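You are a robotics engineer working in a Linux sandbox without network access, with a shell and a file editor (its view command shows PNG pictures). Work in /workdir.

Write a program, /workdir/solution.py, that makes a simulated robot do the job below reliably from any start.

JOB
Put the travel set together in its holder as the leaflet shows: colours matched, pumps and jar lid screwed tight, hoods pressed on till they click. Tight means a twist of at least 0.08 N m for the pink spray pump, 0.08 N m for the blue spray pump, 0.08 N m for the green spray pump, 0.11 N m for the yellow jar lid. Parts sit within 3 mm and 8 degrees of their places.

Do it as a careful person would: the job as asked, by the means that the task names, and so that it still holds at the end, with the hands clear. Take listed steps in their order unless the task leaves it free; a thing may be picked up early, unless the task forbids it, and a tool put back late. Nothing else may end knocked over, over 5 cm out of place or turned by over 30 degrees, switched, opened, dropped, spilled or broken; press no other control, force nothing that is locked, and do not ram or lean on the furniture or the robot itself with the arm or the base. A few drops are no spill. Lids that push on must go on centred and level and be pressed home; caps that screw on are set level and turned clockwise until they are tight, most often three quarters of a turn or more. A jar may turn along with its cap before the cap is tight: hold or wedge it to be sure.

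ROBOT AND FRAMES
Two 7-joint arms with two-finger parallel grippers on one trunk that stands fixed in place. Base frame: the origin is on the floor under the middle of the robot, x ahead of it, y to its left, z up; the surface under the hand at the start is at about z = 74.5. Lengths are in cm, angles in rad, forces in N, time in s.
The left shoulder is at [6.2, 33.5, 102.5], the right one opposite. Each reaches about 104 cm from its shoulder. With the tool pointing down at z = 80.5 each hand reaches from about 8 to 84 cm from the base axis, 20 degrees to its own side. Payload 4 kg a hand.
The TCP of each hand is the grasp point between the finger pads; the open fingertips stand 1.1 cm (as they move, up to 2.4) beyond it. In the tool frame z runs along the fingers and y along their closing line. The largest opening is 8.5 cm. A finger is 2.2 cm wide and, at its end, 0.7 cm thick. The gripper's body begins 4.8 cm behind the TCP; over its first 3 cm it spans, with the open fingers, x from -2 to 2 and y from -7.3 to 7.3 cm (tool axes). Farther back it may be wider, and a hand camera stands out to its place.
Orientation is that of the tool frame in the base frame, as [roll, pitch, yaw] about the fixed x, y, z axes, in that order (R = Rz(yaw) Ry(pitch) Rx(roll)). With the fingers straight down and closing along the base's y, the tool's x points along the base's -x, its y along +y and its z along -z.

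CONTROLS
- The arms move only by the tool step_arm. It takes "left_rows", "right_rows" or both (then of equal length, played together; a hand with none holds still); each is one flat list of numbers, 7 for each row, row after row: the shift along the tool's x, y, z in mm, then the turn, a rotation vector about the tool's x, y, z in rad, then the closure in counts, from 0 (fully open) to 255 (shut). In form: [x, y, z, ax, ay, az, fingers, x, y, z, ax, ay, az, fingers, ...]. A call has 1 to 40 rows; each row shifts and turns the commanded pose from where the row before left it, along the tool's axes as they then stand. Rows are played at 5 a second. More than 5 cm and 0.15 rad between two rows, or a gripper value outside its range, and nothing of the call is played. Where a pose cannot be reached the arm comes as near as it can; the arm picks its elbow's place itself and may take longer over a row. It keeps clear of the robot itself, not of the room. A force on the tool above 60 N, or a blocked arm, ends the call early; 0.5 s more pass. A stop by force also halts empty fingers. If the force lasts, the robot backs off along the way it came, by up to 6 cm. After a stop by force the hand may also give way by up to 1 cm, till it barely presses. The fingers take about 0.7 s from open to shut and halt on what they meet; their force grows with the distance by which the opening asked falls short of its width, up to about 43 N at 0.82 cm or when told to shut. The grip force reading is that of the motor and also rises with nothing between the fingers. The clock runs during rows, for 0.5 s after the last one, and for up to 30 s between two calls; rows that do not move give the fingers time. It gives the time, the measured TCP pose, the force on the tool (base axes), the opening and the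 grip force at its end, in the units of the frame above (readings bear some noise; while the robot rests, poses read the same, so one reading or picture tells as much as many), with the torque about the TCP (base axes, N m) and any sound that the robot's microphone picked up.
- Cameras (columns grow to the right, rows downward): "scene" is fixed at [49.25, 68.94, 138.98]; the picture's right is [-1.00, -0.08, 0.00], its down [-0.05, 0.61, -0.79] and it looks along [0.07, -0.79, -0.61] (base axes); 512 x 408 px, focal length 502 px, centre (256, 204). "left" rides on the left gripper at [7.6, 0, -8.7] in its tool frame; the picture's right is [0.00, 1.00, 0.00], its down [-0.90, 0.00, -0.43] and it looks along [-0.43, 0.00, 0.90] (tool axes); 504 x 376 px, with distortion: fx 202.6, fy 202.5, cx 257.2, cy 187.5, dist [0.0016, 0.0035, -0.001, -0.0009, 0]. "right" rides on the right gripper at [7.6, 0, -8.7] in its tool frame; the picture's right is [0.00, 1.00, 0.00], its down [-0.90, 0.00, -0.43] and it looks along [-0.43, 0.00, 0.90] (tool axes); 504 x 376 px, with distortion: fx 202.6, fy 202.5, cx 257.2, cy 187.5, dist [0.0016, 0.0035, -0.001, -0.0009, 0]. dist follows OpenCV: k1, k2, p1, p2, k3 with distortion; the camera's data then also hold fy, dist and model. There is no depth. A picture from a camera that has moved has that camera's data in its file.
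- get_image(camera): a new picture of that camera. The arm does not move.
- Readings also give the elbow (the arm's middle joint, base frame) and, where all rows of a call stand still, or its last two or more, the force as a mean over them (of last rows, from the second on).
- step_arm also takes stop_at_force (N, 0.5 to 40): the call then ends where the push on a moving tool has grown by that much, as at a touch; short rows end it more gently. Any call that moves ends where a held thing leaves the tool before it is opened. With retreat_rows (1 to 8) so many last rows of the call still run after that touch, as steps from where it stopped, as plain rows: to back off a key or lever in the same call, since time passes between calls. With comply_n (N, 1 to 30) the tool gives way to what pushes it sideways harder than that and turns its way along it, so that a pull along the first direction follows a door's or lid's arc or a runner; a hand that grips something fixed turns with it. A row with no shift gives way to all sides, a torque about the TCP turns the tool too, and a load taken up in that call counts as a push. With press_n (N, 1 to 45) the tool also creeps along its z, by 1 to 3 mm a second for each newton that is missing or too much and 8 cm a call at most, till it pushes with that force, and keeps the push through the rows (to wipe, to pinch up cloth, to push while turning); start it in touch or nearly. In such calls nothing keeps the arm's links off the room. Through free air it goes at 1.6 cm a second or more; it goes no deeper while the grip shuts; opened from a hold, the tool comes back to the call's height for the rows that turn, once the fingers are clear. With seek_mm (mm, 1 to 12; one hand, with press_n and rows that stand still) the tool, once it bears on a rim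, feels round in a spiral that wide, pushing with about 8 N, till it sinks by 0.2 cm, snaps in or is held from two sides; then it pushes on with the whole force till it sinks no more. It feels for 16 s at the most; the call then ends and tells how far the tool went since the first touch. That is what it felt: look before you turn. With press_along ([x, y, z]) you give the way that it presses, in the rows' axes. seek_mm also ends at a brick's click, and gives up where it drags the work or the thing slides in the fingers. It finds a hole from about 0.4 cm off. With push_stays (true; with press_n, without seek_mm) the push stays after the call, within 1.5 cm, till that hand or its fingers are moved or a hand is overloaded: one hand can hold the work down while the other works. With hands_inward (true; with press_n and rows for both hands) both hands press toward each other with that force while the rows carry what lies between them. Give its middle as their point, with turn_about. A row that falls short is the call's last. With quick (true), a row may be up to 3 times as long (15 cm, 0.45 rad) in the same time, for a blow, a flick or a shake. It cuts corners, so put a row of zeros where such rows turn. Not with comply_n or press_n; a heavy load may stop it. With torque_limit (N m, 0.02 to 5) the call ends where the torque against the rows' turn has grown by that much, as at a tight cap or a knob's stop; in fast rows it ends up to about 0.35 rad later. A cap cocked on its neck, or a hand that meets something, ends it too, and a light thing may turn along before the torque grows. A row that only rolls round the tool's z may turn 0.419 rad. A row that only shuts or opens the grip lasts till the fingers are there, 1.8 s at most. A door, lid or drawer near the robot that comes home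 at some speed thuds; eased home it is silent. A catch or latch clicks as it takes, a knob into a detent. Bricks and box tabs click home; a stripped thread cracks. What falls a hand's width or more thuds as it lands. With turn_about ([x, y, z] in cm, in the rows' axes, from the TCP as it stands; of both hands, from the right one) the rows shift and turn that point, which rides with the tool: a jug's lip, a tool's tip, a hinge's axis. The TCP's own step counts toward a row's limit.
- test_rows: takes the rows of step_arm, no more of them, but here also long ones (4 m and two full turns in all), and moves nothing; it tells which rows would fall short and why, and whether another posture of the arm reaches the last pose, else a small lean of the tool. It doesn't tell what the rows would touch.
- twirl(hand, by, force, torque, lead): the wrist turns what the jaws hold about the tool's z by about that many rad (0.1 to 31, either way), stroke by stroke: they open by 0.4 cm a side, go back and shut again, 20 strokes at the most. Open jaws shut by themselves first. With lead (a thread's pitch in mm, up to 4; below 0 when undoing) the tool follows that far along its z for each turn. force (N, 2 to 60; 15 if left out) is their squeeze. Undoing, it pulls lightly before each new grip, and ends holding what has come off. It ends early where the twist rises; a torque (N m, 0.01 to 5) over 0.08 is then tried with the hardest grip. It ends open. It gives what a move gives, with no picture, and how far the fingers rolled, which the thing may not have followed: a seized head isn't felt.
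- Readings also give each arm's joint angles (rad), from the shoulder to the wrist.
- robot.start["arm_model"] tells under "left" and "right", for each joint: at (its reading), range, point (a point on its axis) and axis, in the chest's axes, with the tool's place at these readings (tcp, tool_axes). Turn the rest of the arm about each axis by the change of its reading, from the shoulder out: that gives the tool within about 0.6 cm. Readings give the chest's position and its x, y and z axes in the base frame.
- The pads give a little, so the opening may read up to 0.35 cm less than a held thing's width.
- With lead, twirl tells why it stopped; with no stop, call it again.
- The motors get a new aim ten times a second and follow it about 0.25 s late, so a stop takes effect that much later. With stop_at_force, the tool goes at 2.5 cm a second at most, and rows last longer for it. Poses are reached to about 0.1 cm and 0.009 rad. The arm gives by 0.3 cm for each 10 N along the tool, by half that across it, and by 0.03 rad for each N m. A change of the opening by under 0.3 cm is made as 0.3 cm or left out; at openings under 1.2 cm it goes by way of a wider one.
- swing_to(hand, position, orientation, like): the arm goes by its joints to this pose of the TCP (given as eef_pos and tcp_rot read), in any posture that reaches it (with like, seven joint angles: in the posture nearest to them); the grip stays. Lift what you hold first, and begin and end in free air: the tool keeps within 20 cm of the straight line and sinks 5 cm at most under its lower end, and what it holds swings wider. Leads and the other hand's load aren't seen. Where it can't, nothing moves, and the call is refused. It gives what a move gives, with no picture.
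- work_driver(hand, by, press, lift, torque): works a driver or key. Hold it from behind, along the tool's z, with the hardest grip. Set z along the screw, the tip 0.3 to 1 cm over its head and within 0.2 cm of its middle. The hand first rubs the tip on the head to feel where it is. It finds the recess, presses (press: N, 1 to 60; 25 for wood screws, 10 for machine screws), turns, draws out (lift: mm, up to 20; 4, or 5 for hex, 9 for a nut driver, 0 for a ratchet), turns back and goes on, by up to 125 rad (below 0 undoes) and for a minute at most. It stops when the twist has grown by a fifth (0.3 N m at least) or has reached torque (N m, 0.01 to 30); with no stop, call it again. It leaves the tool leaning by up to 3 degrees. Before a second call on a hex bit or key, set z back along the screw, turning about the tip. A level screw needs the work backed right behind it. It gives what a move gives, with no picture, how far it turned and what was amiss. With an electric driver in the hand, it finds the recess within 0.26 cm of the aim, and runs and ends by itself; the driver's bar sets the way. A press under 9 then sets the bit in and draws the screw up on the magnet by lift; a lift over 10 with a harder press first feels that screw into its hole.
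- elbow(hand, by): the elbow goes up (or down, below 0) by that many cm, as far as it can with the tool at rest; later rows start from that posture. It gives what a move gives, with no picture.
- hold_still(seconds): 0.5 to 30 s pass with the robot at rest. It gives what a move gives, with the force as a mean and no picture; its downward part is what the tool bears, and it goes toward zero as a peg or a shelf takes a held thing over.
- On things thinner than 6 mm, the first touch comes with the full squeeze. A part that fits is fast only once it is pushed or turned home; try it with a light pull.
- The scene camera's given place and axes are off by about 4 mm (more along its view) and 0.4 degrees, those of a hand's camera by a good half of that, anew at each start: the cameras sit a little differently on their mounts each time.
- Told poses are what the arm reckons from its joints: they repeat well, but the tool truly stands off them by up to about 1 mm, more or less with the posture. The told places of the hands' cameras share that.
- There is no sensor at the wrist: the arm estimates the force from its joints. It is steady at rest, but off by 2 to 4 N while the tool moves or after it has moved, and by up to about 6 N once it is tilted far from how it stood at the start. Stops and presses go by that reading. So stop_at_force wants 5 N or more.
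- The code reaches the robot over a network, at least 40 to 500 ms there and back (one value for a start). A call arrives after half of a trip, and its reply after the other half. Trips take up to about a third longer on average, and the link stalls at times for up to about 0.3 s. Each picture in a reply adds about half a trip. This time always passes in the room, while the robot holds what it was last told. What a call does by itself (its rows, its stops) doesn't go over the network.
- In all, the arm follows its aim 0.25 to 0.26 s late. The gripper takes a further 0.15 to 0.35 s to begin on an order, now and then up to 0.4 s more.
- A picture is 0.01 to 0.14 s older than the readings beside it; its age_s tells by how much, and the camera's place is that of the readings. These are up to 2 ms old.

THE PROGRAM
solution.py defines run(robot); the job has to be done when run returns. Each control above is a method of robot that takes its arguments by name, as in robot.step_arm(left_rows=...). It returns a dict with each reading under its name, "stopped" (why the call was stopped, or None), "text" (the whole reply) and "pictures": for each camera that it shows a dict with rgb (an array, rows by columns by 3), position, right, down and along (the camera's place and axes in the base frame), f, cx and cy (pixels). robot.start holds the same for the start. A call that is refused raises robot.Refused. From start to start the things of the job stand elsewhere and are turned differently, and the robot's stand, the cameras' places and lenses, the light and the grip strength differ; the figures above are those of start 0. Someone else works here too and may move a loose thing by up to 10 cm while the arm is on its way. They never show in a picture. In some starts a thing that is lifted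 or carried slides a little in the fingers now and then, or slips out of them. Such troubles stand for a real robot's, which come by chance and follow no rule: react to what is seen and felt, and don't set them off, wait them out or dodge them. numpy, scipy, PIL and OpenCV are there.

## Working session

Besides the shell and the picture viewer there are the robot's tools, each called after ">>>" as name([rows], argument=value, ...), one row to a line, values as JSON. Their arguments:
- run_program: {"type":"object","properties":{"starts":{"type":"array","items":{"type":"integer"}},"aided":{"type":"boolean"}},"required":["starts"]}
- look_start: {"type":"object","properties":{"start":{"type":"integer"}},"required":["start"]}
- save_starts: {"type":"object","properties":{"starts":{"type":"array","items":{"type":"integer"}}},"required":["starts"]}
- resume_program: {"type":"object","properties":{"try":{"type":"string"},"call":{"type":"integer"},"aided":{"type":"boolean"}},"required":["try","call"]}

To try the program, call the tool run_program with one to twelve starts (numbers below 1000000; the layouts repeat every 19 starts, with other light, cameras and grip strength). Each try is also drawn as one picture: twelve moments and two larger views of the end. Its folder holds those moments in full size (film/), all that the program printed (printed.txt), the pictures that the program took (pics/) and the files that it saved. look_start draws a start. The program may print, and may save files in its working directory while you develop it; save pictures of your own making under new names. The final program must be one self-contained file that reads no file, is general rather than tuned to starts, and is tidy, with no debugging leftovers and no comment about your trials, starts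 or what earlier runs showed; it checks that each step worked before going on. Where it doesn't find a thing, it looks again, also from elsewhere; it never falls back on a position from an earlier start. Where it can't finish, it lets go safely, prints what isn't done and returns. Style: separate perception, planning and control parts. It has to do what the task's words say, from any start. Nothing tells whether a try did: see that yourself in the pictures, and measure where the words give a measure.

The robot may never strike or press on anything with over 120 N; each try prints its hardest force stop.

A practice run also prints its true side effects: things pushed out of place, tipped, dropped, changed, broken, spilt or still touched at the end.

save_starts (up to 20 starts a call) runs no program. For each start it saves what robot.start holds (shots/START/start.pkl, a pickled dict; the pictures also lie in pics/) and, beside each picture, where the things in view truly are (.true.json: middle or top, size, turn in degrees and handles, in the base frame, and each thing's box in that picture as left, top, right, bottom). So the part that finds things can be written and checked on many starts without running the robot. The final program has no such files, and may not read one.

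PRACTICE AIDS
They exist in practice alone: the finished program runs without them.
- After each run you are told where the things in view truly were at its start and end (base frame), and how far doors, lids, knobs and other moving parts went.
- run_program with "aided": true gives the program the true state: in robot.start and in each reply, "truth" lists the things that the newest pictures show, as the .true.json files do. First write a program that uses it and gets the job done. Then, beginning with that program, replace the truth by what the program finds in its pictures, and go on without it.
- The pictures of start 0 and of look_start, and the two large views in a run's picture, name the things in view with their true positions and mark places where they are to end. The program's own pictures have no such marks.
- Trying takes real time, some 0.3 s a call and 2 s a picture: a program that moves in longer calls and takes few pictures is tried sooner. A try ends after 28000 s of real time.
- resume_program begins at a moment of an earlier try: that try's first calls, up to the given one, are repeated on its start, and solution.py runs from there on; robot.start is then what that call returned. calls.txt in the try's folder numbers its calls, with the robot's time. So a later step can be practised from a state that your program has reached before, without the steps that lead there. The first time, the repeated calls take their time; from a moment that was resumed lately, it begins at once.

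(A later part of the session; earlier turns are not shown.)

>>> run_program(starts=[17,2,3,6,7,8,9,10], aided=true)

```text
start 17: the program ran to its end; ended at 2282 s after 1476 calls; force stops 0; side effects: none; picture: runs/020_start17/film.png
truly, at the start (base frame, cm): travel set holder middle [37.5, 12.5, 75.8], turned 169.0 degrees; pink travel bottle middle [32.8, 47.2, 79.5], turned -143.0 degrees; blue travel bottle middle [43.9, 28.2, 79.5], turned -85.0 degrees; green travel bottle middle [41.0, 38.5, 79.5], turned 154.0 degrees; yellow travel jar middle [27.0, 24.9, 77.1], turned -14.0 degrees; pink spray pump middle [42.6, -26.4, 76.6], turned 1.0 degrees; pink pump hood middle [43.2, -34.3, 76.6], turned -16.0 degrees; blue spray pump middle [32.9, -21.3, 77.3], turned -148.0 degrees; blue pump hood middle [28.4, -21.2, 75.8], turned 143.0 degrees; green spray pump middle [31.4, -11.0, 75.8], turned -140.0 degrees; green pump hood middle [48.5, -11.7, 75.8], turned -83.0 degrees; yellow jar lid middle [46.2, 43.8, 75.9], turned 100.0 degrees; pump rack middle [41.5, -24.0, 78.2], turned -90.0 degrees; bottle board middle [38.2, 35.1, 74.9], turned -105.0 degrees; travel set leaflet middle [76.0, -1.1, 87.8], turned -105.0 degrees
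truly, at the end (base frame, cm): travel set holder middle [37.6, 12.4, 75.8], turned 169.0 degrees; pink travel bottle middle [46.2, 10.8, 79.2], turned -101.0 degrees; blue travel bottle middle [40.8, 11.7, 79.2], turned 79.0 degrees; green travel bottle middle [35.6, 12.8, 79.2], turned 80.0 degrees; yellow travel jar middle [29.5, 13.9, 77.1], turned 79.0 degrees; blue spray pump middle [40.8, 11.7, 81.4], turned 9.0 degrees; blue pump hood middle [25.5, -25.3, 75.8], turned 126.0 degrees; green spray pump middle [35.6, 12.8, 80.9], turned -144.0 degrees; green pump hood middle [35.6, 12.8, 85.1], turned -34.0 degrees; yellow jar lid middle [29.5, 13.9, 79.1], turned -172.0 degrees; teal face towel middle [61.6, -48.9, 76.5], its own corners [[67.7, -58.8, 75.9], [54.8, -49.0, 74.8], [54.3, -50.2, 78.6], [71.9, -39.8, 74.8]], 32% lying open; bottle board middle [38.2, 35.1, 74.9], turned -105.0 degrees; pump rack middle [41.5, -24.0, 78.2], turned -90.0 degrees
blue pump: the blue pump did not go in
green pump: step_arm was refused: row 1 steps farther than a row can; nothing moved
blue bottle: the left hand did not get where it was sent
blue pump: the blue pump is nowhere to be seen
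blue pump: the blue pump is nowhere to be seen
blue pump: the blue pump is nowhere to be seen
blue pump: the blue pump is nowhere to be seen
blue pump: the blue pump is nowhere to be seen
blue pump: the blue pump is nowhere to be seen
blue pump: the blue pump is nowhere to be seen
Not done: blue pump, blue hood.

start 2: the program ran to its end; ended at 2914 s after 1574 calls; force stops 0; side effects: none; picture: runs/020_start2/film.png
truly, at the start (base frame, cm): travel set holder middle [52.4, 4.0, 75.8], turned -1.0 degrees; pink travel bottle middle [58.7, 12.4, 76.1], turned -145.0 degrees; blue travel bottle middle [38.1, 20.8, 78.7], turned 153.0 degrees; green travel bottle middle [32.6, 35.4, 78.7], turned -146.0 degrees; yellow travel jar middle [52.2, 22.8, 77.4], turned 30.0 degrees; pink spray pump middle [33.8, -21.7, 75.8], turned -29.0 degrees; pink pump hood middle [33.3, -39.7, 75.8], turned -47.0 degrees; blue spray pump middle [56.3, -36.1, 75.8], turned 178.0 degrees; blue pump hood middle [46.7, -29.6, 76.6], turned 104.0 degrees; green spray pump middle [30.2, -32.2, 75.8], turned 16.0 degrees; green pump hood middle [50.6, -13.8, 75.7], turned 177.0 degrees; yellow jar lid middle [44.2, 36.8, 75.7], turned 10.0 degrees; pump rack middle [47.4, -26.5, 78.2], turned -86.0 degrees; bottle board middle [51.1, 27.0, 74.9], turned -65.0 degrees; teal face towel middle [66.5, -54.0, 76.5], its own corners [[72.7, -63.8, 75.9], [59.8, -54.0, 74.8], [59.3, -55.2, 78.6], [76.9, -44.8, 74.8]], 32% lying open; travel set leaflet middle [83.2, -2.9, 87.8], turned -79.0 degrees
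truly, at the end (base frame, cm): travel set holder middle [53.0, 4.0, 75.8], turned -3.0 degrees; pink travel bottle middle [44.4, 4.4, 79.2], turned -3.0 degrees; blue travel bottle middle [49.8, 4.1, 79.2], turned 176.0 degrees; green travel bottle middle [55.2, 3.9, 79.2], turned -3.0 degrees; yellow travel jar middle [61.3, 3.6, 77.1], turned -92.0 degrees; pink spray pump middle [44.4, 4.4, 80.9], turned -137.0 degrees; pink pump hood middle [44.4, 4.4, 85.1], turned 24.0 degrees; blue spray pump middle [49.8, 4.1, 80.9], turned 70.0 degrees; blue pump hood middle [49.8, 4.1, 85.1], turned 70.0 degrees; green spray pump middle [55.2, 3.9, 80.9], turned -117.0 degrees; green pump hood middle [55.2, 3.9, 85.1], turned -115.0 degrees; yellow jar lid middle [61.3, 3.6, 79.1], turned -100.0 degrees; teal face towel middle [66.5, -54.0, 76.5], its own corners [[72.7, -63.8, 75.9], [59.8, -54.0, 74.8], [59.3, -55.2, 78.6], [76.9, -44.8, 74.8]], 32% lying open; pump rack middle [47.4, -26.5, 78.2], turned -86.0 degrees; bottle board middle [51.1, 27.0, 74.9], turned -65.0 degrees
blue pump: the blue pump does not get tight
green pump: the green pump does not get tight
The travel set is complete.

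start 3: the program ran to its end; ended at 3201 s after 2069 calls; force stops 0; side effects: tv green pump is still touched; picture: runs/020_start3/film.png
truly, at the start (base frame, cm): travel set holder middle [54.8, 2.8, 75.8], turned 17.0 degrees; pink travel bottle middle [37.1, 33.3, 78.7], turned 33.0 degrees; blue travel bottle middle [62.7, 40.6, 78.7], turned 115.0 degrees; green travel bottle middle [48.8, 19.6, 79.5], turned 93.0 degrees; yellow travel jar middle [53.3, 43.0, 77.1], turned -10.0 degrees; pink spray pump middle [45.7, -28.6, 76.6], turned -4.0 degrees; pink pump hood middle [39.5, -35.2, 76.1], turned -111.0 degrees; blue spray pump middle [44.5, -20.5, 76.6], turned -113.0 degrees; blue pump hood middle [38.1, -20.2, 75.7], turned 84.0 degrees; green spray pump middle [37.3, -40.7, 75.8], turned -164.0 degrees; green pump hood middle [57.2, -37.2, 76.6], turned -49.0 degrees; yellow jar lid middle [59.3, 20.4, 75.8], turned 144.0 degrees; pump rack middle [50.0, -26.9, 78.2], turned -89.0 degrees; bottle board middle [50.8, 29.9, 74.9], turned -88.0 degrees; travel set leaflet middle [87.4, -6.3, 87.8], turned -97.0 degrees
truly, at the end (base frame, cm): travel set holder middle [55.6, 3.5, 75.8], turned 14.0 degrees; pink travel bottle middle [47.1, 1.3, 79.2], turned -169.0 degrees; blue travel bottle middle [52.4, 2.7, 79.2], turned 101.0 degrees; green travel bottle middle [57.6, 4.0, 79.2], turned -163.0 degrees; yellow travel jar middle [63.6, 5.4, 77.1], turned 14.0 degrees; pink spray pump middle [47.1, 1.3, 80.9], turned -83.0 degrees; blue spray pump middle [52.4, 2.7, 80.9], turned -66.0 degrees; blue pump hood middle [38.1, -20.2, 75.7], turned 84.0 degrees; green spray pump middle [57.6, 4.0, 80.9], turned -121.0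 degrees; green pump hood middle [57.2, -37.2, 76.6], turned -49.0 degrees; yellow jar lid middle [59.3, 20.4, 75.8], turned 144.0 degrees; bottle board middle [50.8, 29.9, 74.9], turned -88.0 degrees; travel set leaflet middle [87.4, -6.3, 87.8], turned -97.0 degrees; pump rack middle [50.0, -26.9, 78.2], turned -89.0 degrees
yellow jar: the yellow jar is no longer where it was
pink pump: the pink pump does not get tight
blue pump: the blue pump does not get tight
green pump: the green pump does not get tight
pink pump: the pink pump does not get tight
blue pump: the blue pump does not get tight
DEV CUTOFF

start 6: the program ran to its end; ended at 2353 s after 1603 calls; force stops 0; side effects: none; picture: runs/020_start6/film.png
truly, at the start (base frame, cm): travel set holder middle [52.4, 2.4, 75.8], turned 89.0 degrees; pink travel bottle middle [42.2, 17.0, 78.7], turned -149.0 degrees; blue travel bottle middle [65.0, 15.7, 78.7], turned -160.0 degrees; green travel bottle middle [63.0, 25.2, 79.5], turned 119.0 degrees; yellow travel jar middle [43.9, 39.6, 76.6], turned -33.0 degrees; pink spray pump middle [57.2, -25.1, 76.6], turned -72.0 degrees; pink pump hood middle [56.1, -16.9, 75.8], turned 24.0 degrees; blue spray pump middle [56.2, -43.9, 75.8], turned 116.0 degrees; blue pump hood middle [48.9, -37.3, 76.6], turned -120.0 degrees; green spray pump middle [57.1, -34.8, 76.6], turned 138.0 degrees; green pump hood middle [48.3, -16.6, 75.8], turned 106.0 degrees; yellow jar lid middle [47.2, 31.1, 75.9], turned 152.0 degrees; bottle board middle [56.5, 29.0, 74.9], turned -90.0 degrees; pump rack middle [58.4, -32.2, 78.2], turned -92.0 degrees; travel set leaflet middle [89.7, 6.4, 87.8], turned -73.0 degrees
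truly, at the end (base frame, cm): travel set holder middle [53.1, 2.5, 75.8], turned 88.0 degrees; pink travel bottle middle [52.8, -6.2, 79.2], turned -92.0 degrees; blue travel bottle middle [53.0, -0.8, 79.2], turned 88.0 degrees; green travel bottle middle [53.2, 4.6, 79.2], turned -93.0 degrees; yellow travel jar middle [53.4, 10.8, 77.1], turned 179.0 degrees; pink spray pump middle [52.8, -6.2, 80.9], turned -82.0 degrees; pink pump hood middle [52.8, -6.2, 85.1], turned -29.0 degrees; blue spray pump middle [53.0, -0.8, 80.9], turned 171.0 degrees; blue pump hood middle [53.0, -0.8, 85.1], turned -94.0 degrees; green spray pump middle [53.2, 4.6, 80.9], turned 82.0 degrees; green pump hood middle [53.2, 4.6, 85.1], turned -158.0 degrees; yellow jar lid middle [53.4, 10.8, 79.1], turned 101.0 degrees; pump rack middle [58.5, -32.3, 78.2], turned -92.0 degrees; bottle board middle [56.5, 29.0, 74.9], turned -90.0 degrees; teal face towel middle [76.6, -53.9, 76.5], its own corners [[82.7, -63.8, 75.9], [69.8, -54.0, 74.8], [69.3, -55.2, 78.6], [86.9, -44.8, 74.8]], 32% lying open
blue pump: the blue pump does not get tight
The travel set is complete.

start 7: the program ran to its end; ended at 1814 s after 1110 calls; force stops 0; side effects: none; picture: runs/020_start7/film.png
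truly, at the start (base frame, cm): travel set holder middle [48.5, -8.8, 75.8], turned -138.0 degrees; pink travel bottle middle [37.3, 25.3, 79.5], turned -180.0 degrees; blue travel bottle middle [27.8, 22.7, 78.7], turned -86.0 degrees; green travel bottle middle [41.1, 17.2, 79.5], turned -52.0 degrees; yellow travel jar middle [50.0, 7.8, 77.0], turned -27.0 degrees; pink spray pump middle [29.6, -43.8, 75.7], turned 162.0 degrees; pink pump hood middle [41.9, -25.8, 75.8], turned -116.0 degrees; blue spray pump middle [28.0, -29.9, 75.8], turned -80.0 degrees; blue pump hood middle [39.8, -50.5, 76.6], turned 106.0 degrees; green spray pump middle [39.6, -45.1, 76.6], turned 11.0 degrees; green pump hood middle [45.0, -50.8, 76.6], turned 163.0 degrees; yellow jar lid middle [30.7, 11.4, 75.1], turned -31.0 degrees; pump rack middle [41.8, -40.9, 78.2], turned -80.0 degrees; teal face towel middle [61.5, -64.0, 76.5], its own corners [[67.7, -73.8, 75.9], [54.8, -64.0, 74.8], [54.3, -65.2, 78.6], [71.9, -54.8, 74.8]], 32% lying open; bottle board middle [47.4, 21.2, 74.9], turned -73.0 degrees; travel set leaflet middle [77.9, -15.8, 87.8], turned -69.0 degrees
truly, at the end (base frame, cm): travel set holder middle [48.5, -8.7, 75.8], turned -138.0 degrees; pink travel bottle middle [55.0, -2.9, 79.2], turned -138.0 degrees; blue travel bottle middle [51.0, -6.5, 79.2], turned 131.0 degrees; green travel bottle middle [47.0, -10.1, 79.2], turned -49.0 degrees; yellow travel jar middle [42.3, -14.3, 77.1], turned 133.0 degrees; pink spray pump middle [55.0, -2.9, 80.9], turned 101.0 degrees; pink pump hood middle [55.0, -2.9, 85.1], turned 141.0 degrees; blue spray pump middle [51.0, -6.5, 80.9], turned -45.0 degrees; blue pump hood middle [51.0, -6.5, 85.1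], turned -54.0 degrees; green spray pump middle [47.0, -10.1, 80.9], turned -102.0 degrees; green pump hood middle [47.0, -10.1, 85.1], turned -34.0 degrees; yellow jar lid middle [42.3, -14.3, 79.1], turned -85.0 degrees; pump rack middle [41.8, -40.9, 78.2], turned -80.0 degrees; teal face towel middle [61.5, -64.0, 76.5], its own corners [[67.7, -73.8, 75.9], [54.8, -64.0, 74.8], [54.3, -65.2, 78.6], [71.9, -54.8, 74.8]], 32% lying open; bottle board middle [47.4, 21.2, 74.9], turned -73.0 degrees
blue pump: the right hand did not get where it was sent
The travel set is complete.

start 8: the program ran to its end; ended at 1684 s after 1067 calls; force stops 0; side effects: none; picture: runs/020_start8/film.png
truly, at the start (base frame, cm): travel set holder middle [56.7, -1.9, 75.8], turned -171.0 degrees; pink travel bottle middle [37.7, 29.3, 76.1], turned -117.0 degrees; blue travel bottle middle [40.9, 10.2, 76.1], turned 26.0 degrees; green travel bottle middle [63.4, 37.3, 78.7], turned 109.0 degrees; yellow travel jar middle [57.5, 14.4, 77.4], turned -119.0 degrees; pink spray pump middle [57.9, -14.3, 75.8], turned -112.0 degrees; pink pump hood middle [37.3, -23.0, 75.8], turned -105.0 degrees; blue spray pump middle [50.1, -48.5, 75.8], turned -77.0 degrees; blue pump hood middle [37.0, -35.5, 75.8], turned -147.0 degrees; green spray pump middle [45.7, -21.4, 75.8], turned -10.0 degrees; green pump hood middle [38.5, -42.9, 75.8], turned -48.0 degrees; yellow jar lid middle [59.0, 23.0, 75.9], turned -18.0 degrees; bottle board middle [54.9, 22.3, 74.9], turned -95.0 degrees; pump rack middle [51.5, -34.0, 78.2], turned -90.0 degrees
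truly, at the end (base frame, cm): travel set holder middle [56.8, -2.0, 75.8], turned -171.0 degrees; pink travel bottle middle [38.1, -3.0, 76.1], turned -90.0 degrees; blue travel bottle middle [60.0, -1.5, 79.2], turned 6.0 degrees; green travel bottle middle [54.7, -2.4, 79.2], turned -81.0 degrees; yellow travel jar middle [48.6, -3.2, 77.1], turned -82.0 degrees; pink spray pump middle [57.9, -14.3, 75.8], turned -112.0 degrees; pink pump hood middle [37.3, -23.0, 75.8], turned -105.0 degrees; blue spray pump middle [60.0, -1.5, 80.9], turned -112.0 degrees; blue pump hood middle [60.0, -1.5, 85.1], turned -118.0 degrees; green spray pump middle [54.7, -2.4, 80.9], turned -130.0 degrees; green pump hood middle [54.7, -2.4, 85.1], turned 143.0 degrees; yellow jar lid middle [48.6, -3.2, 79.1], turned 131.0 degrees; pump rack middle [51.5, -34.0, 78.2], turned -90.0 degrees; teal face towel middle [71.5, -59.0, 76.5], its own corners [[77.7, -68.8, 75.9], [64.8, -59.0, 74.8], [64.3, -60.2, 78.6], [81.9, -49.8, 74.8]], 32% lying open; bottle board middle [54.9, 22.3, 74.9], turned -95.0 degrees
pink bottle: the pink bottle is no longer where it was
pink bottle: the pink bottle is no longer where it was
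pink bottle: the pink bottle is no longer where it was
pink bottle: the pink bottle is no longer where it was
pink bottle: the pink bottle is no longer where it was
pink bottle: the pink bottle is no longer where it was
pink bottle: the pink bottle is no longer where it was
pink bottle: the pink bottle is no longer where it was
green hood: the green hood slipped out of the fingers
green hood: the green hood slipped out of the fingers
Not done: pink bottle, pink pump, pink hood.

start 9: the program ran to its end; ended at 1819 s after 1207 calls; force stops 0; side effects: none; picture: runs/020_start9/film.png
truly, at the start (base frame, cm): travel set holder middle [50.0, -3.5, 75.8], turned 65.0 degrees; pink travel bottle middle [64.2, 20.7, 79.5], turned 6.0 degrees; blue travel bottle middle [41.8, 12.2, 76.1], turned 14.0 degrees; green travel bottle middle [51.1, 42.0, 76.1], turned -130.0 degrees; yellow travel jar middle [43.3, 33.5, 76.6], turned 179.0 degrees; pink spray pump middle [51.4, -24.1, 75.8], turned -132.0 degrees; pink pump hood middle [57.2, -29.0, 76.6], turned 95.0 degrees; blue spray pump middle [49.4, -31.7, 76.6], turned -120.0 degrees; blue pump hood middle [50.4, -39.6, 76.6], turned 97.0 degrees; green spray pump middle [56.2, -35.0, 76.6], turned 118.0 degrees; green pump hood middle [65.1, -47.1, 75.7], turned -176.0 degrees; yellow jar lid middle [55.1, 15.8, 75.9], turned -54.0 degrees; pump rack middle [57.5, -34.3, 78.2], turned -88.0 degrees; bottle board middle [56.5, 24.0, 74.9], turned -90.0 degrees
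truly, at the end (base frame, cm): travel set holder middle [50.4, -3.2, 75.8], turned 64.0 degrees; pink travel bottle middle [46.6, -11.0, 79.2], turned -115.0 degrees; blue travel bottle middle [49.0, -6.1, 79.2], turned -116.0 degrees; green travel bottle middle [51.3, -1.4, 79.2], turned -116.0 degrees; yellow travel jar middle [54.1, 4.3, 77.1], turned 63.0 degrees; pink spray pump middle [46.6, -11.0, 80.9], turned -165.0 degrees; pink pump hood middle [46.6, -11.0, 85.1], turned 140.0 degrees; blue spray pump middle [49.0, -6.1, 80.9], turned 86.0 degrees; blue pump hood middle [49.0, -6.1, 85.1], turned -91.0 degrees; green spray pump middle [51.3, -1.4, 80.9], turned -97.0 degrees; green pump hood middle [51.3, -1.4, 85.1], turned 107.0 degrees; yellow jar lid middle [54.1, 4.3, 79.1], turned 29.0 degrees; pump rack middle [57.5, -34.3, 78.2], turned -88.0 degrees; teal face towel middle [76.6, -58.9, 76.5], its own corners [[82.7, -68.8, 75.9], [69.8, -59.0, 74.8], [69.3, -60.2, 78.6], [86.9, -49.8, 74.8]], 32% lying open; bottle board middle [56.5, 24.0, 74.9], turned -90.0 degrees
pink pump: the pink pump is no longer where it was
green pump: no grip takes the green pump to its place
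The travel set is complete.

start 10: the program ran to its end; ended at 2154 s after 1515 calls; force stops 0; side effects: none; picture: runs/020_start10/film.png
truly, at the start (base frame, cm): travel set holder middle [58.5, 2.5, 75.8], turned -4.0 degrees; pink travel bottle middle [64.1, 28.2, 79.5], turned -117.0 degrees; blue travel bottle middle [58.0, 35.5, 79.5], turned -135.0 degrees; green travel bottle middle [56.4, 25.2, 79.5], turned 120.0 degrees; yellow travel jar middle [59.0, 12.4, 76.6], turned -176.0 degrees; pink spray pump middle [42.6, -39.6, 75.8], turned 66.0 degrees; pink pump hood middle [63.8, -34.5, 76.6], turned 101.0 degrees; blue spray pump middle [41.9, -34.8, 75.8], turned -126.0 degrees; blue pump hood middle [52.1, -39.9, 76.6], turned -132.0 degrees; green spray pump middle [60.2, -21.3, 75.7], turned 94.0 degrees; green pump hood middle [44.7, -29.0, 75.7], turned 89.0 degrees; yellow jar lid middle [51.1, 17.4, 75.1], turned 79.0 degrees; bottle board middle [60.1, 30.3, 74.9], turned -117.0 degrees; pump rack middle [56.3, -35.3, 78.2], turned -90.0 degrees
truly, at the end (base frame, cm): travel set holder middle [59.0, 2.9, 75.8], turned -5.0 degrees; pink travel bottle middle [50.4, 3.7, 79.2], turned -5.0 degrees; blue travel bottle middle [55.8, 3.2, 79.2], turned 84.0 degrees; green travel bottle middle [61.1, 2.7, 79.2], turned 83.0 degrees; yellow travel jar middle [67.3, 2.1, 77.1], turned -5.0 degrees; pink spray pump middle [50.4, 3.7, 80.9], turned -117.0 degrees; pink pump hood middle [50.4, 3.7, 85.1], turned 3.0 degrees; blue spray pump middle [55.8, 3.2, 80.9], turned -100.0 degrees; blue pump hood middle [55.8, 3.2, 85.1], turned 35.0 degrees; green spray pump middle [61.1, 2.7, 80.9], turned 46.0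 degrees; green pump hood middle [61.1, 2.7, 85.1], turned -31.0 degrees; yellow jar lid middle [67.3, 2.1, 79.1], turned -127.0 degrees; pump rack middle [56.3, -35.3, 78.2], turned -90.0 degrees; bottle board middle [60.1, 30.3, 74.9], turned -117.0 degrees; teal face towel middle [76.6, -58.9, 76.5], its own corners [[82.7, -68.8, 75.9], [69.8, -59.0, 74.8], [69.3, -60.2, 78.6], [86.9, -49.8, 74.8]], 32% lying open
blue pump: the blue pump does not get tight
The travel set is complete.
```

```bash
cd /workdir; ls; ls src dev runs | head -100; wc -l src/*.py
```

```text
dev
pics
runs
shots
solution.py
src
start0
tmp
dev:
arm0.py
base.py
cam.py
collect.py
data.py
dims.py
e1.py
e2.py
e3.py
e4.py
e5.py
e6.py
e7.py
ih.py
loc.py
mk.sh
ov.py
pl.py
rp.py
sc.py
show.py
trace.py
tw.py
view.py
x1.py

runs:
002_start0
003_start0
004_start0
005_start0
006_start0
007_start0
008_start0
009_start0
010_start0
011_start0
012_start0
013_start0
014_start0
015_start18
015_start3
016_start10
016_start13
016_start17
016_start2
016_start4
016_start7
016_start8
016_start9
017_start0
017_start3
018_start0
018_start1
018_start2
018_start3
018_start4
018_start5
019_start4
020_start10
020_start17
020_start2
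020_start3
020_start6
020_start7
020_start8
020_start9

src:
a_common.py
b_shapes.py
c1_view.py
c2_fit.py
c3_scene.py
d1_kin.py
d2_space.py
d3_grasp.py
e1_hand.py
e2_moves.py
f_job.py
    89 src/a_common.py
   228 src/b_shapes.py
   133 src/c1_view.py
   269 src/c2_fit.py
   458 src/c3_scene.py
    83 src/d1_kin.py
   132 src/d2_space.py
   246 src/d3_grasp.py
   150 src/e1_hand.py
   231 src/e2_moves.py
   185 src/f_job.py
  2204 total
```

```bash
cd /workdir; cat src/a_common.py src/b_shapes.py
```

```text
import copy
import functools
import itertools
from dataclasses import dataclass

import cv2
import numpy as np
from scipy.spatial.transform import Rotation

X, Y, Z = np.eye(3)


def unit(v):
    return v / np.maximum(np.linalg.norm(v, axis=-1, keepdims=True), 1e-12)


def rot(vector):
    """Rotation matrix of a rotation vector."""
    return cv2.Rodrigues(np.asarray(vector, float))[0]


def rotvec(matrix):
    return Rotation.from_matrix(matrix).as_rotvec()


def angle_between(a, b):
    return float(np.arccos(np.clip(unit(a) @ unit(b), -1.0, 1.0)))


def turn_onto(a, b):
    """The smallest rotation that takes direction a to direction b."""
    axis = np.cross(a, b)
    if np.linalg.norm(axis) < 1e-9:
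        axis = np.cross(a, X if abs(a[0]) < 0.9 else Y)
    return rot(unit(axis) * angle_between(a, b))


def heading(angle):
    return np.array([np.cos(angle), np.sin(angle), 0.0])


class Pose:
    """A rigid transform: rotation matrix R and position p (cm)."""

    def __init__(self, R=np.eye(3), p=(0.0, 0.0, 0.0)):
        self.R = np.array(R, float)
        self.p = np.array(p, float)

    def __matmul__(self, other):
        return Pose(self.R @ other.R, self.R @ other.p + self.p)

    def apply(self, points):
        return np.asarray(points, float) @ self.R.T + self.p

    def local(self, points):
        return (np.asarray(points, float) - self.p) @ self.R

    def inverse(self):
        return Pose(self.R.T, -self.R.T @ self.p)

    def shifted(self, by):
        return Pose(self.R, self.p + by)

    def rolled(self, angle):
        """Turned about its own z."""
        return Pose(self.R @ rot(Z * angle), self.p)

    def toward(self, other, share):
        turn = rot(share * rotvec(self.R.T @ other.R))
        return Pose(self.R @ turn, self.p + share * (other.p - self.p))

    def gap_to(self, other):
        """Distance (cm) and angle (rad) to another pose."""
        return (float(np.linalg.norm(other.p - self.p)),
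                float(np.linalg.norm(rotvec(self.R.T @ other.R))))

    @property
    def axis(self):
        return self.R[:, 2]

    @property
    def yaw(self):
        return float(np.arctan2(self.R[1, 0], self.R[0, 0]))


def pointing_down(yaw, lean=0.0):
    """Tool axes with the camera's side toward yaw; a positive lean swings the fingers that way."""
    x = heading(yaw)
    return np.column_stack([x, np.cross(-Z, x), -Z]) @ rot(Y * lean)
# ======================================================================== shapes of things

NOTHING, WHITE, BLACK, HOLE, PINK, BLUE, GREEN, YELLOW, WOOD, TEAL = range(10)
COLOUR_NAMES = {PINK: "pink", BLUE: "blue", GREEN: "green", YELLOW: "yellow"}
SKIN = 0.01


def box(x, y, z, paint):
    """A box between the given pairs of bounds."""
    bounds = np.array([x, y, z], float)
    return False, bounds.mean(1), np.ptp(bounds, axis=1) / 2, paint


def drum(radius, z, paint, x=0.0, y=0.0):
    """An upright cylinder between two heights."""
    return True, (x, y, np.mean(z)), (radius, radius, np.ptp(z) / 2), paint


def about(middle, size):
    return middle - size / 2, middle + size / 2


def side_labels(width, label, z, paint):
    faces = [about(side * width / 2, SKIN) for side in (-1, 1)]
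    return ([box(face, about(0, label), z, paint) for face in faces]
            + [box(about(0, label), face, z, paint) for face in faces])


class Shape:
    """Boxes and cylinders in a thing's own frame. The flat ones are prints and holes on it."""

    def __init__(self, solids):
        self.solids = solids
        self.round, self.centre, self.half, self.paint = map(np.array, zip(*solids))
        self.flat = self.half.min(1) < SKIN
        self.thin = self.round & (self.half[:, 0] < 0.3)
        self.low, self.high = (self.centre - self.half).min(0), (self.centre + self.half).max(0)
        self.middle, self.width = (self.low + self.high) / 2, float(self.high[0] - self.low[0])
        self.radius = float(np.linalg.norm(self.high - self.low) / 2)

    def cast(self, origin, rays):
        """How far each unit ray goes till it meets the shape, and the paint that it meets."""
        start, rays = origin - self.centre, np.where(np.abs(rays) < 1e-9, 1e-9, rays)[:, None]
        first, second = (-self.half - start) / rays, (self.half - start) / rays
        enter, leave = np.minimum(first, second).max(2), np.maximum(first, second).min(2)
        if self.round.any():
            a = (rays[..., :2] ** 2).sum(2)
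            b = (rays[..., :2] * start[:, :2]).sum(2)
            square = b ** 2 - a * ((start[:, :2] ** 2).sum(1) - self.half[:, 0] ** 2)
            root = np.sqrt(np.maximum(square, 0))
            enter = np.where(self.round, np.maximum(enter, (-b - root) / a), enter)
            leave = np.where(self.round, np.minimum(leave, (-b + root) / a), leave)
        depth = np.where((enter < leave) & (enter > 0), enter, np.inf)
        nearest = depth.min(1)
        return nearest, np.where(np.isfinite(nearest), self.paint[depth.argmin(1)], NOTHING)

    def distance(self, points):
        """Signed distance of points from the shape."""
        best = np.full(points.shape[:-1], np.inf)
        for i in np.flatnonzero(~self.flat):
            offset = np.abs(points - self.centre[i])
            if self.round[i]:
                offset = np.stack([np.hypot(offset[..., 0], offset[..., 1]), offset[..., 2]], -1)
            over = offset - self.half[i, 3 - offset.shape[-1]:]
            outside = np.sqrt((np.maximum(over, 0) ** 2).sum(-1))
            best = np.minimum(best, outside + np.minimum(over.max(-1), 0))
        return best

    def surface(self, step, chosen):
        """Points on the uncovered faces of the chosen solids, with their outward areas."""
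        points, areas = [], []
        for i in np.flatnonzero(chosen):
            half = self.half[i]
            for k, side in itertools.product((2,) if self.round[i] else range(3), (-1, 1)):
                spans = [[side * h] if j == k else spread(h, step) for j, h in enumerate(half)]
                face = np.array(list(itertools.product(*spans)))
                area = 4 * np.prod(np.delete(half, k))
                if self.round[i]:
                    face, area = face[np.hypot(*face[:, :2].T) < half[0]], area * np.pi / 4
                if area > 0.1:
                    points.append(self.centre[i] + face)
                    areas.append(np.tile(np.eye(3)[k] * side * area / len(face), (len(face), 1)))
            if self.round[i] and not self.flat[i]:
                ring, levels = circle(half[0], step), spread(half[2], step)
                area = 4 * np.pi * half[0] * half[2] / (len(ring) * len(levels))
                points += [self.centre[i] + ring * half[0] + Z * level for level in levels]
                areas += [ring * area] * len(levels)
        points, areas = np.vstack(points), np.vstack(areas)
        bare = self.distance(points + 0.05 * unit(areas)) > 0
        return points[bare], areas[bare]

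    def skin(self, least_step):
        """Points all over the outside, corners and rims included; bulky solids get them sparser."""
        points = []
        for is_round, centre, half in zip(self.round, self.centre, self.half):
            step = max(least_step, 0.5 * half.min())
            grid = np.array(list(itertools.product(*(np.linspace(-h, h, int(2 * h / step) + 2) for h in half))))
            grid = grid[(np.abs(grid) > half - 1e-9).any(1)]
            if is_round:
                grid[:, :2] = unit(grid[:, :2]) * np.abs(grid[:, :2]).max(1, keepdims=True)
            points.append(centre + grid)
        points = np.vstack(points)
        return points[self.distance(points) > -0.05]

    def edges(self, step):
        """Points on all sharp edges, the edges' directions, and for flat solids their normal."""
        lines = []
        for is_round, centre, half in zip(self.round, self.centre, self.half):
            ends, normal = [(0,) if h < SKIN else (-h, h) for h in half], 1.0 * (half < SKIN)
            if is_round and half[0] > 0.45:
                ring = circle(half[0], step)
                lines += [(centre + ring * half[0] + Z * end, np.cross(Z, ring), normal) for end in ends[2]]
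            for k in () if is_round else np.flatnonzero(half > SKIN):
                pitch = max(step, half[k] / 10)
                spans = [spread(half[k] - 0.1, pitch) if j == k else ends[j] for j in range(3)]
                lines.append((centre + np.array(list(itertools.product(*spans))), np.eye(3)[k], normal))
        return tuple(map(np.vstack, zip(*(np.broadcast_arrays(*line) for line in lines))))

    def flanks(self, eye, step):
        """Points on the lines along which the cylinders' sides turn out of sight."""
        points = [np.empty((0, 3))]
        for i in np.flatnonzero(self.round & ~self.flat & ~self.thin):
            offset, radius = eye - self.centre[i], self.half[i, 0]
            swing = np.arccos(min(radius / max(np.hypot(*offset[:2]), 1e-6), 1.0))
            for side in (-1, 1):
                foot = self.centre[i] + radius * heading(np.arctan2(offset[1], offset[0]) + side * swing)
                points.append(foot + np.outer(spread(self.half[i, 2], step), Z))
        return np.vstack(points)


def spread(half, step):
    """Evenly spaced values that fill the range from -half to half."""
    count = max(1, round(2 * half / step))
    return ((np.arange(count) + 0.5) * 2 / count - 1) * half


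def circle(radius, step):
    return np.array([heading(a) for a in spread(np.pi, min(step / radius, 0.8))])


POCKETS = {PINK: -8.6, BLUE: -3.2, GREEN: 2.2, YELLOW: 8.4}
POCKET_FLOOR = 0.5
HOLDER_TOP = 2.6
BOARD_TOP = 0.8


def holder_shape():
    solids = [box(about(0, 23.2), about(0, 6.8), (0, HOLDER_TOP), WHITE)]
    for paint, x in POCKETS.items():
        mouth = 4.3 if paint == YELLOW else 3.5
        solids += [box(about(x, mouth), about(0, mouth), about(HOLDER_TOP, SKIN), HOLE),
                   box(about(x, 2.8), about(-2.8, 0.7), about(HOLDER_TOP, SKIN), paint),
                   box(about(x, 2.8), about(-3.4, SKIN), about(1.3, 1.2), paint)]
    return Shape(solids)


def bottle_shape(paint):
    return Shape([box(about(0, 3.2), about(0, 3.2), (0, 7.1), WHITE), drum(0.9, (7.1, 8.4), WHITE),
                  drum(0.63, about(8.4, SKIN), HOLE)] + side_labels(3.2, 2.3, (4.0, 7.0), paint))


def jar_shape(paint):
    return Shape([box(about(0, 4), about(0, 4), (0, 3.2), WHITE), drum(1.73, (3.2, 4.3), WHITE),
                  drum(1.41, about(4.3, SKIN), HOLE)] + side_labels(4, 3.1, (1.85, 3.1), paint))


def pump_shape(paint):
    return Shape([drum(1.26, (0, 1.5), paint), drum(0.83, (1.5, 2.08), paint),
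                  drum(0.65, (2.08, 3.5), WHITE), drum(0.37, (-1.5, 0), WHITE),
                  drum(0.2, (-6.2, -1.5), WHITE)])


def hood_shape(paint):
    return Shape([drum(1.15, (0, 2.6), paint)])


def lid_shape(paint):
    return Shape([drum(2.07, (0, 1.3), paint)])


@dataclass(frozen=True)
class Fit:
    """How a kind of part is held and where it goes."""

    base: str             # the kind of thing that it sits on
    set_at: float         # its height over the base's origin when just set on
    home_at: float        # and when fastened
    slack: float          # how much higher it may be let go
    overrun: float        # how much deeper the fingers need room
    pinch_heights: tuple  # where on its main body the grip may be centred
    turns: float = 0.0    # the length of its thread


FITS = {"bottle": Fit("holder", POCKET_FLOOR, POCKET_FLOOR, 1.2, 0.3, (5.9, 5.0, 6.6)),
        "jar": Fit("holder", POCKET_FLOOR, POCKET_FLOOR, 1.2, -0.35, (2.9, 2.5, 3.2)),
        "pump": Fit("bottle", 7.75, 7.2, 0.35, 0.25, (0.75, 1.05, 1.35), 2.0),
        "hood": Fit("pump", 1.7, 1.58, 0.25, 0.25, (1.3, 1.7, 2.1)),
        "lid": Fit("jar", 3.95, 3.45, 0.22, 0.25, (0.7, 0.9, 1.15, 0.2), 1.5)}


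def board_shape():
    return Shape([box(about(0, 22), about(0, 18), (0, BOARD_TOP), WOOD)])


def rack_shape():
    return Shape([box(about(0, 21), about(0, 19), (0, BOARD_TOP), WOOD),
                  box(about(0, 17), about(4.5, 3.4), (BOARD_TOP, 7.4), WOOD)]
                 + [drum(0.58, about(7.4, SKIN), HOLE, x, 4.5) for x in (-6, 0, 6)])


def fingertip(gap):
    """How far the fingertips stand beyond the TCP at this opening."""
    return float(np.sqrt(5.75 ** 2 - (gap / 2 - 0.57) ** 2) - 3.3)


def hand_shape(gap, fingers_only=False):
    """The gripper with its camera and wrist, in the tool frame."""
    tip, pad = fingertip(gap), gap / 2
    solids = [box(about(0, 4), about(0, min(14.6, 12.4 + gap / 2)), (-7.8, -4.8), BLACK)]
    for side in (-1, 1):
        solids += [box(about(0, 2.2), (side * pad, side * (pad + 0.8)), (tip - 3.8, tip), BLACK),
                   box(about(0, 2.2), (side * pad, side * (pad + 1.45)), (tip - 3.8, tip - 1.6), BLACK),
                   box(about(0, 3.9), (side * pad, side * (pad + 3.05)), (-5.5, tip - 3.6), BLACK)]
    if not fingers_only:
        solids += [drum(4.3, (-14, -6.3), BLACK), drum(4.8, (-30, -14), BLACK),
                   box((3, 9.6), about(0, 4.4), (-12.5, -8), BLACK),
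                   box((-7, -3), about(0, 4), (-13.5, -8.5), BLACK)]
    return Shape(solids)
```

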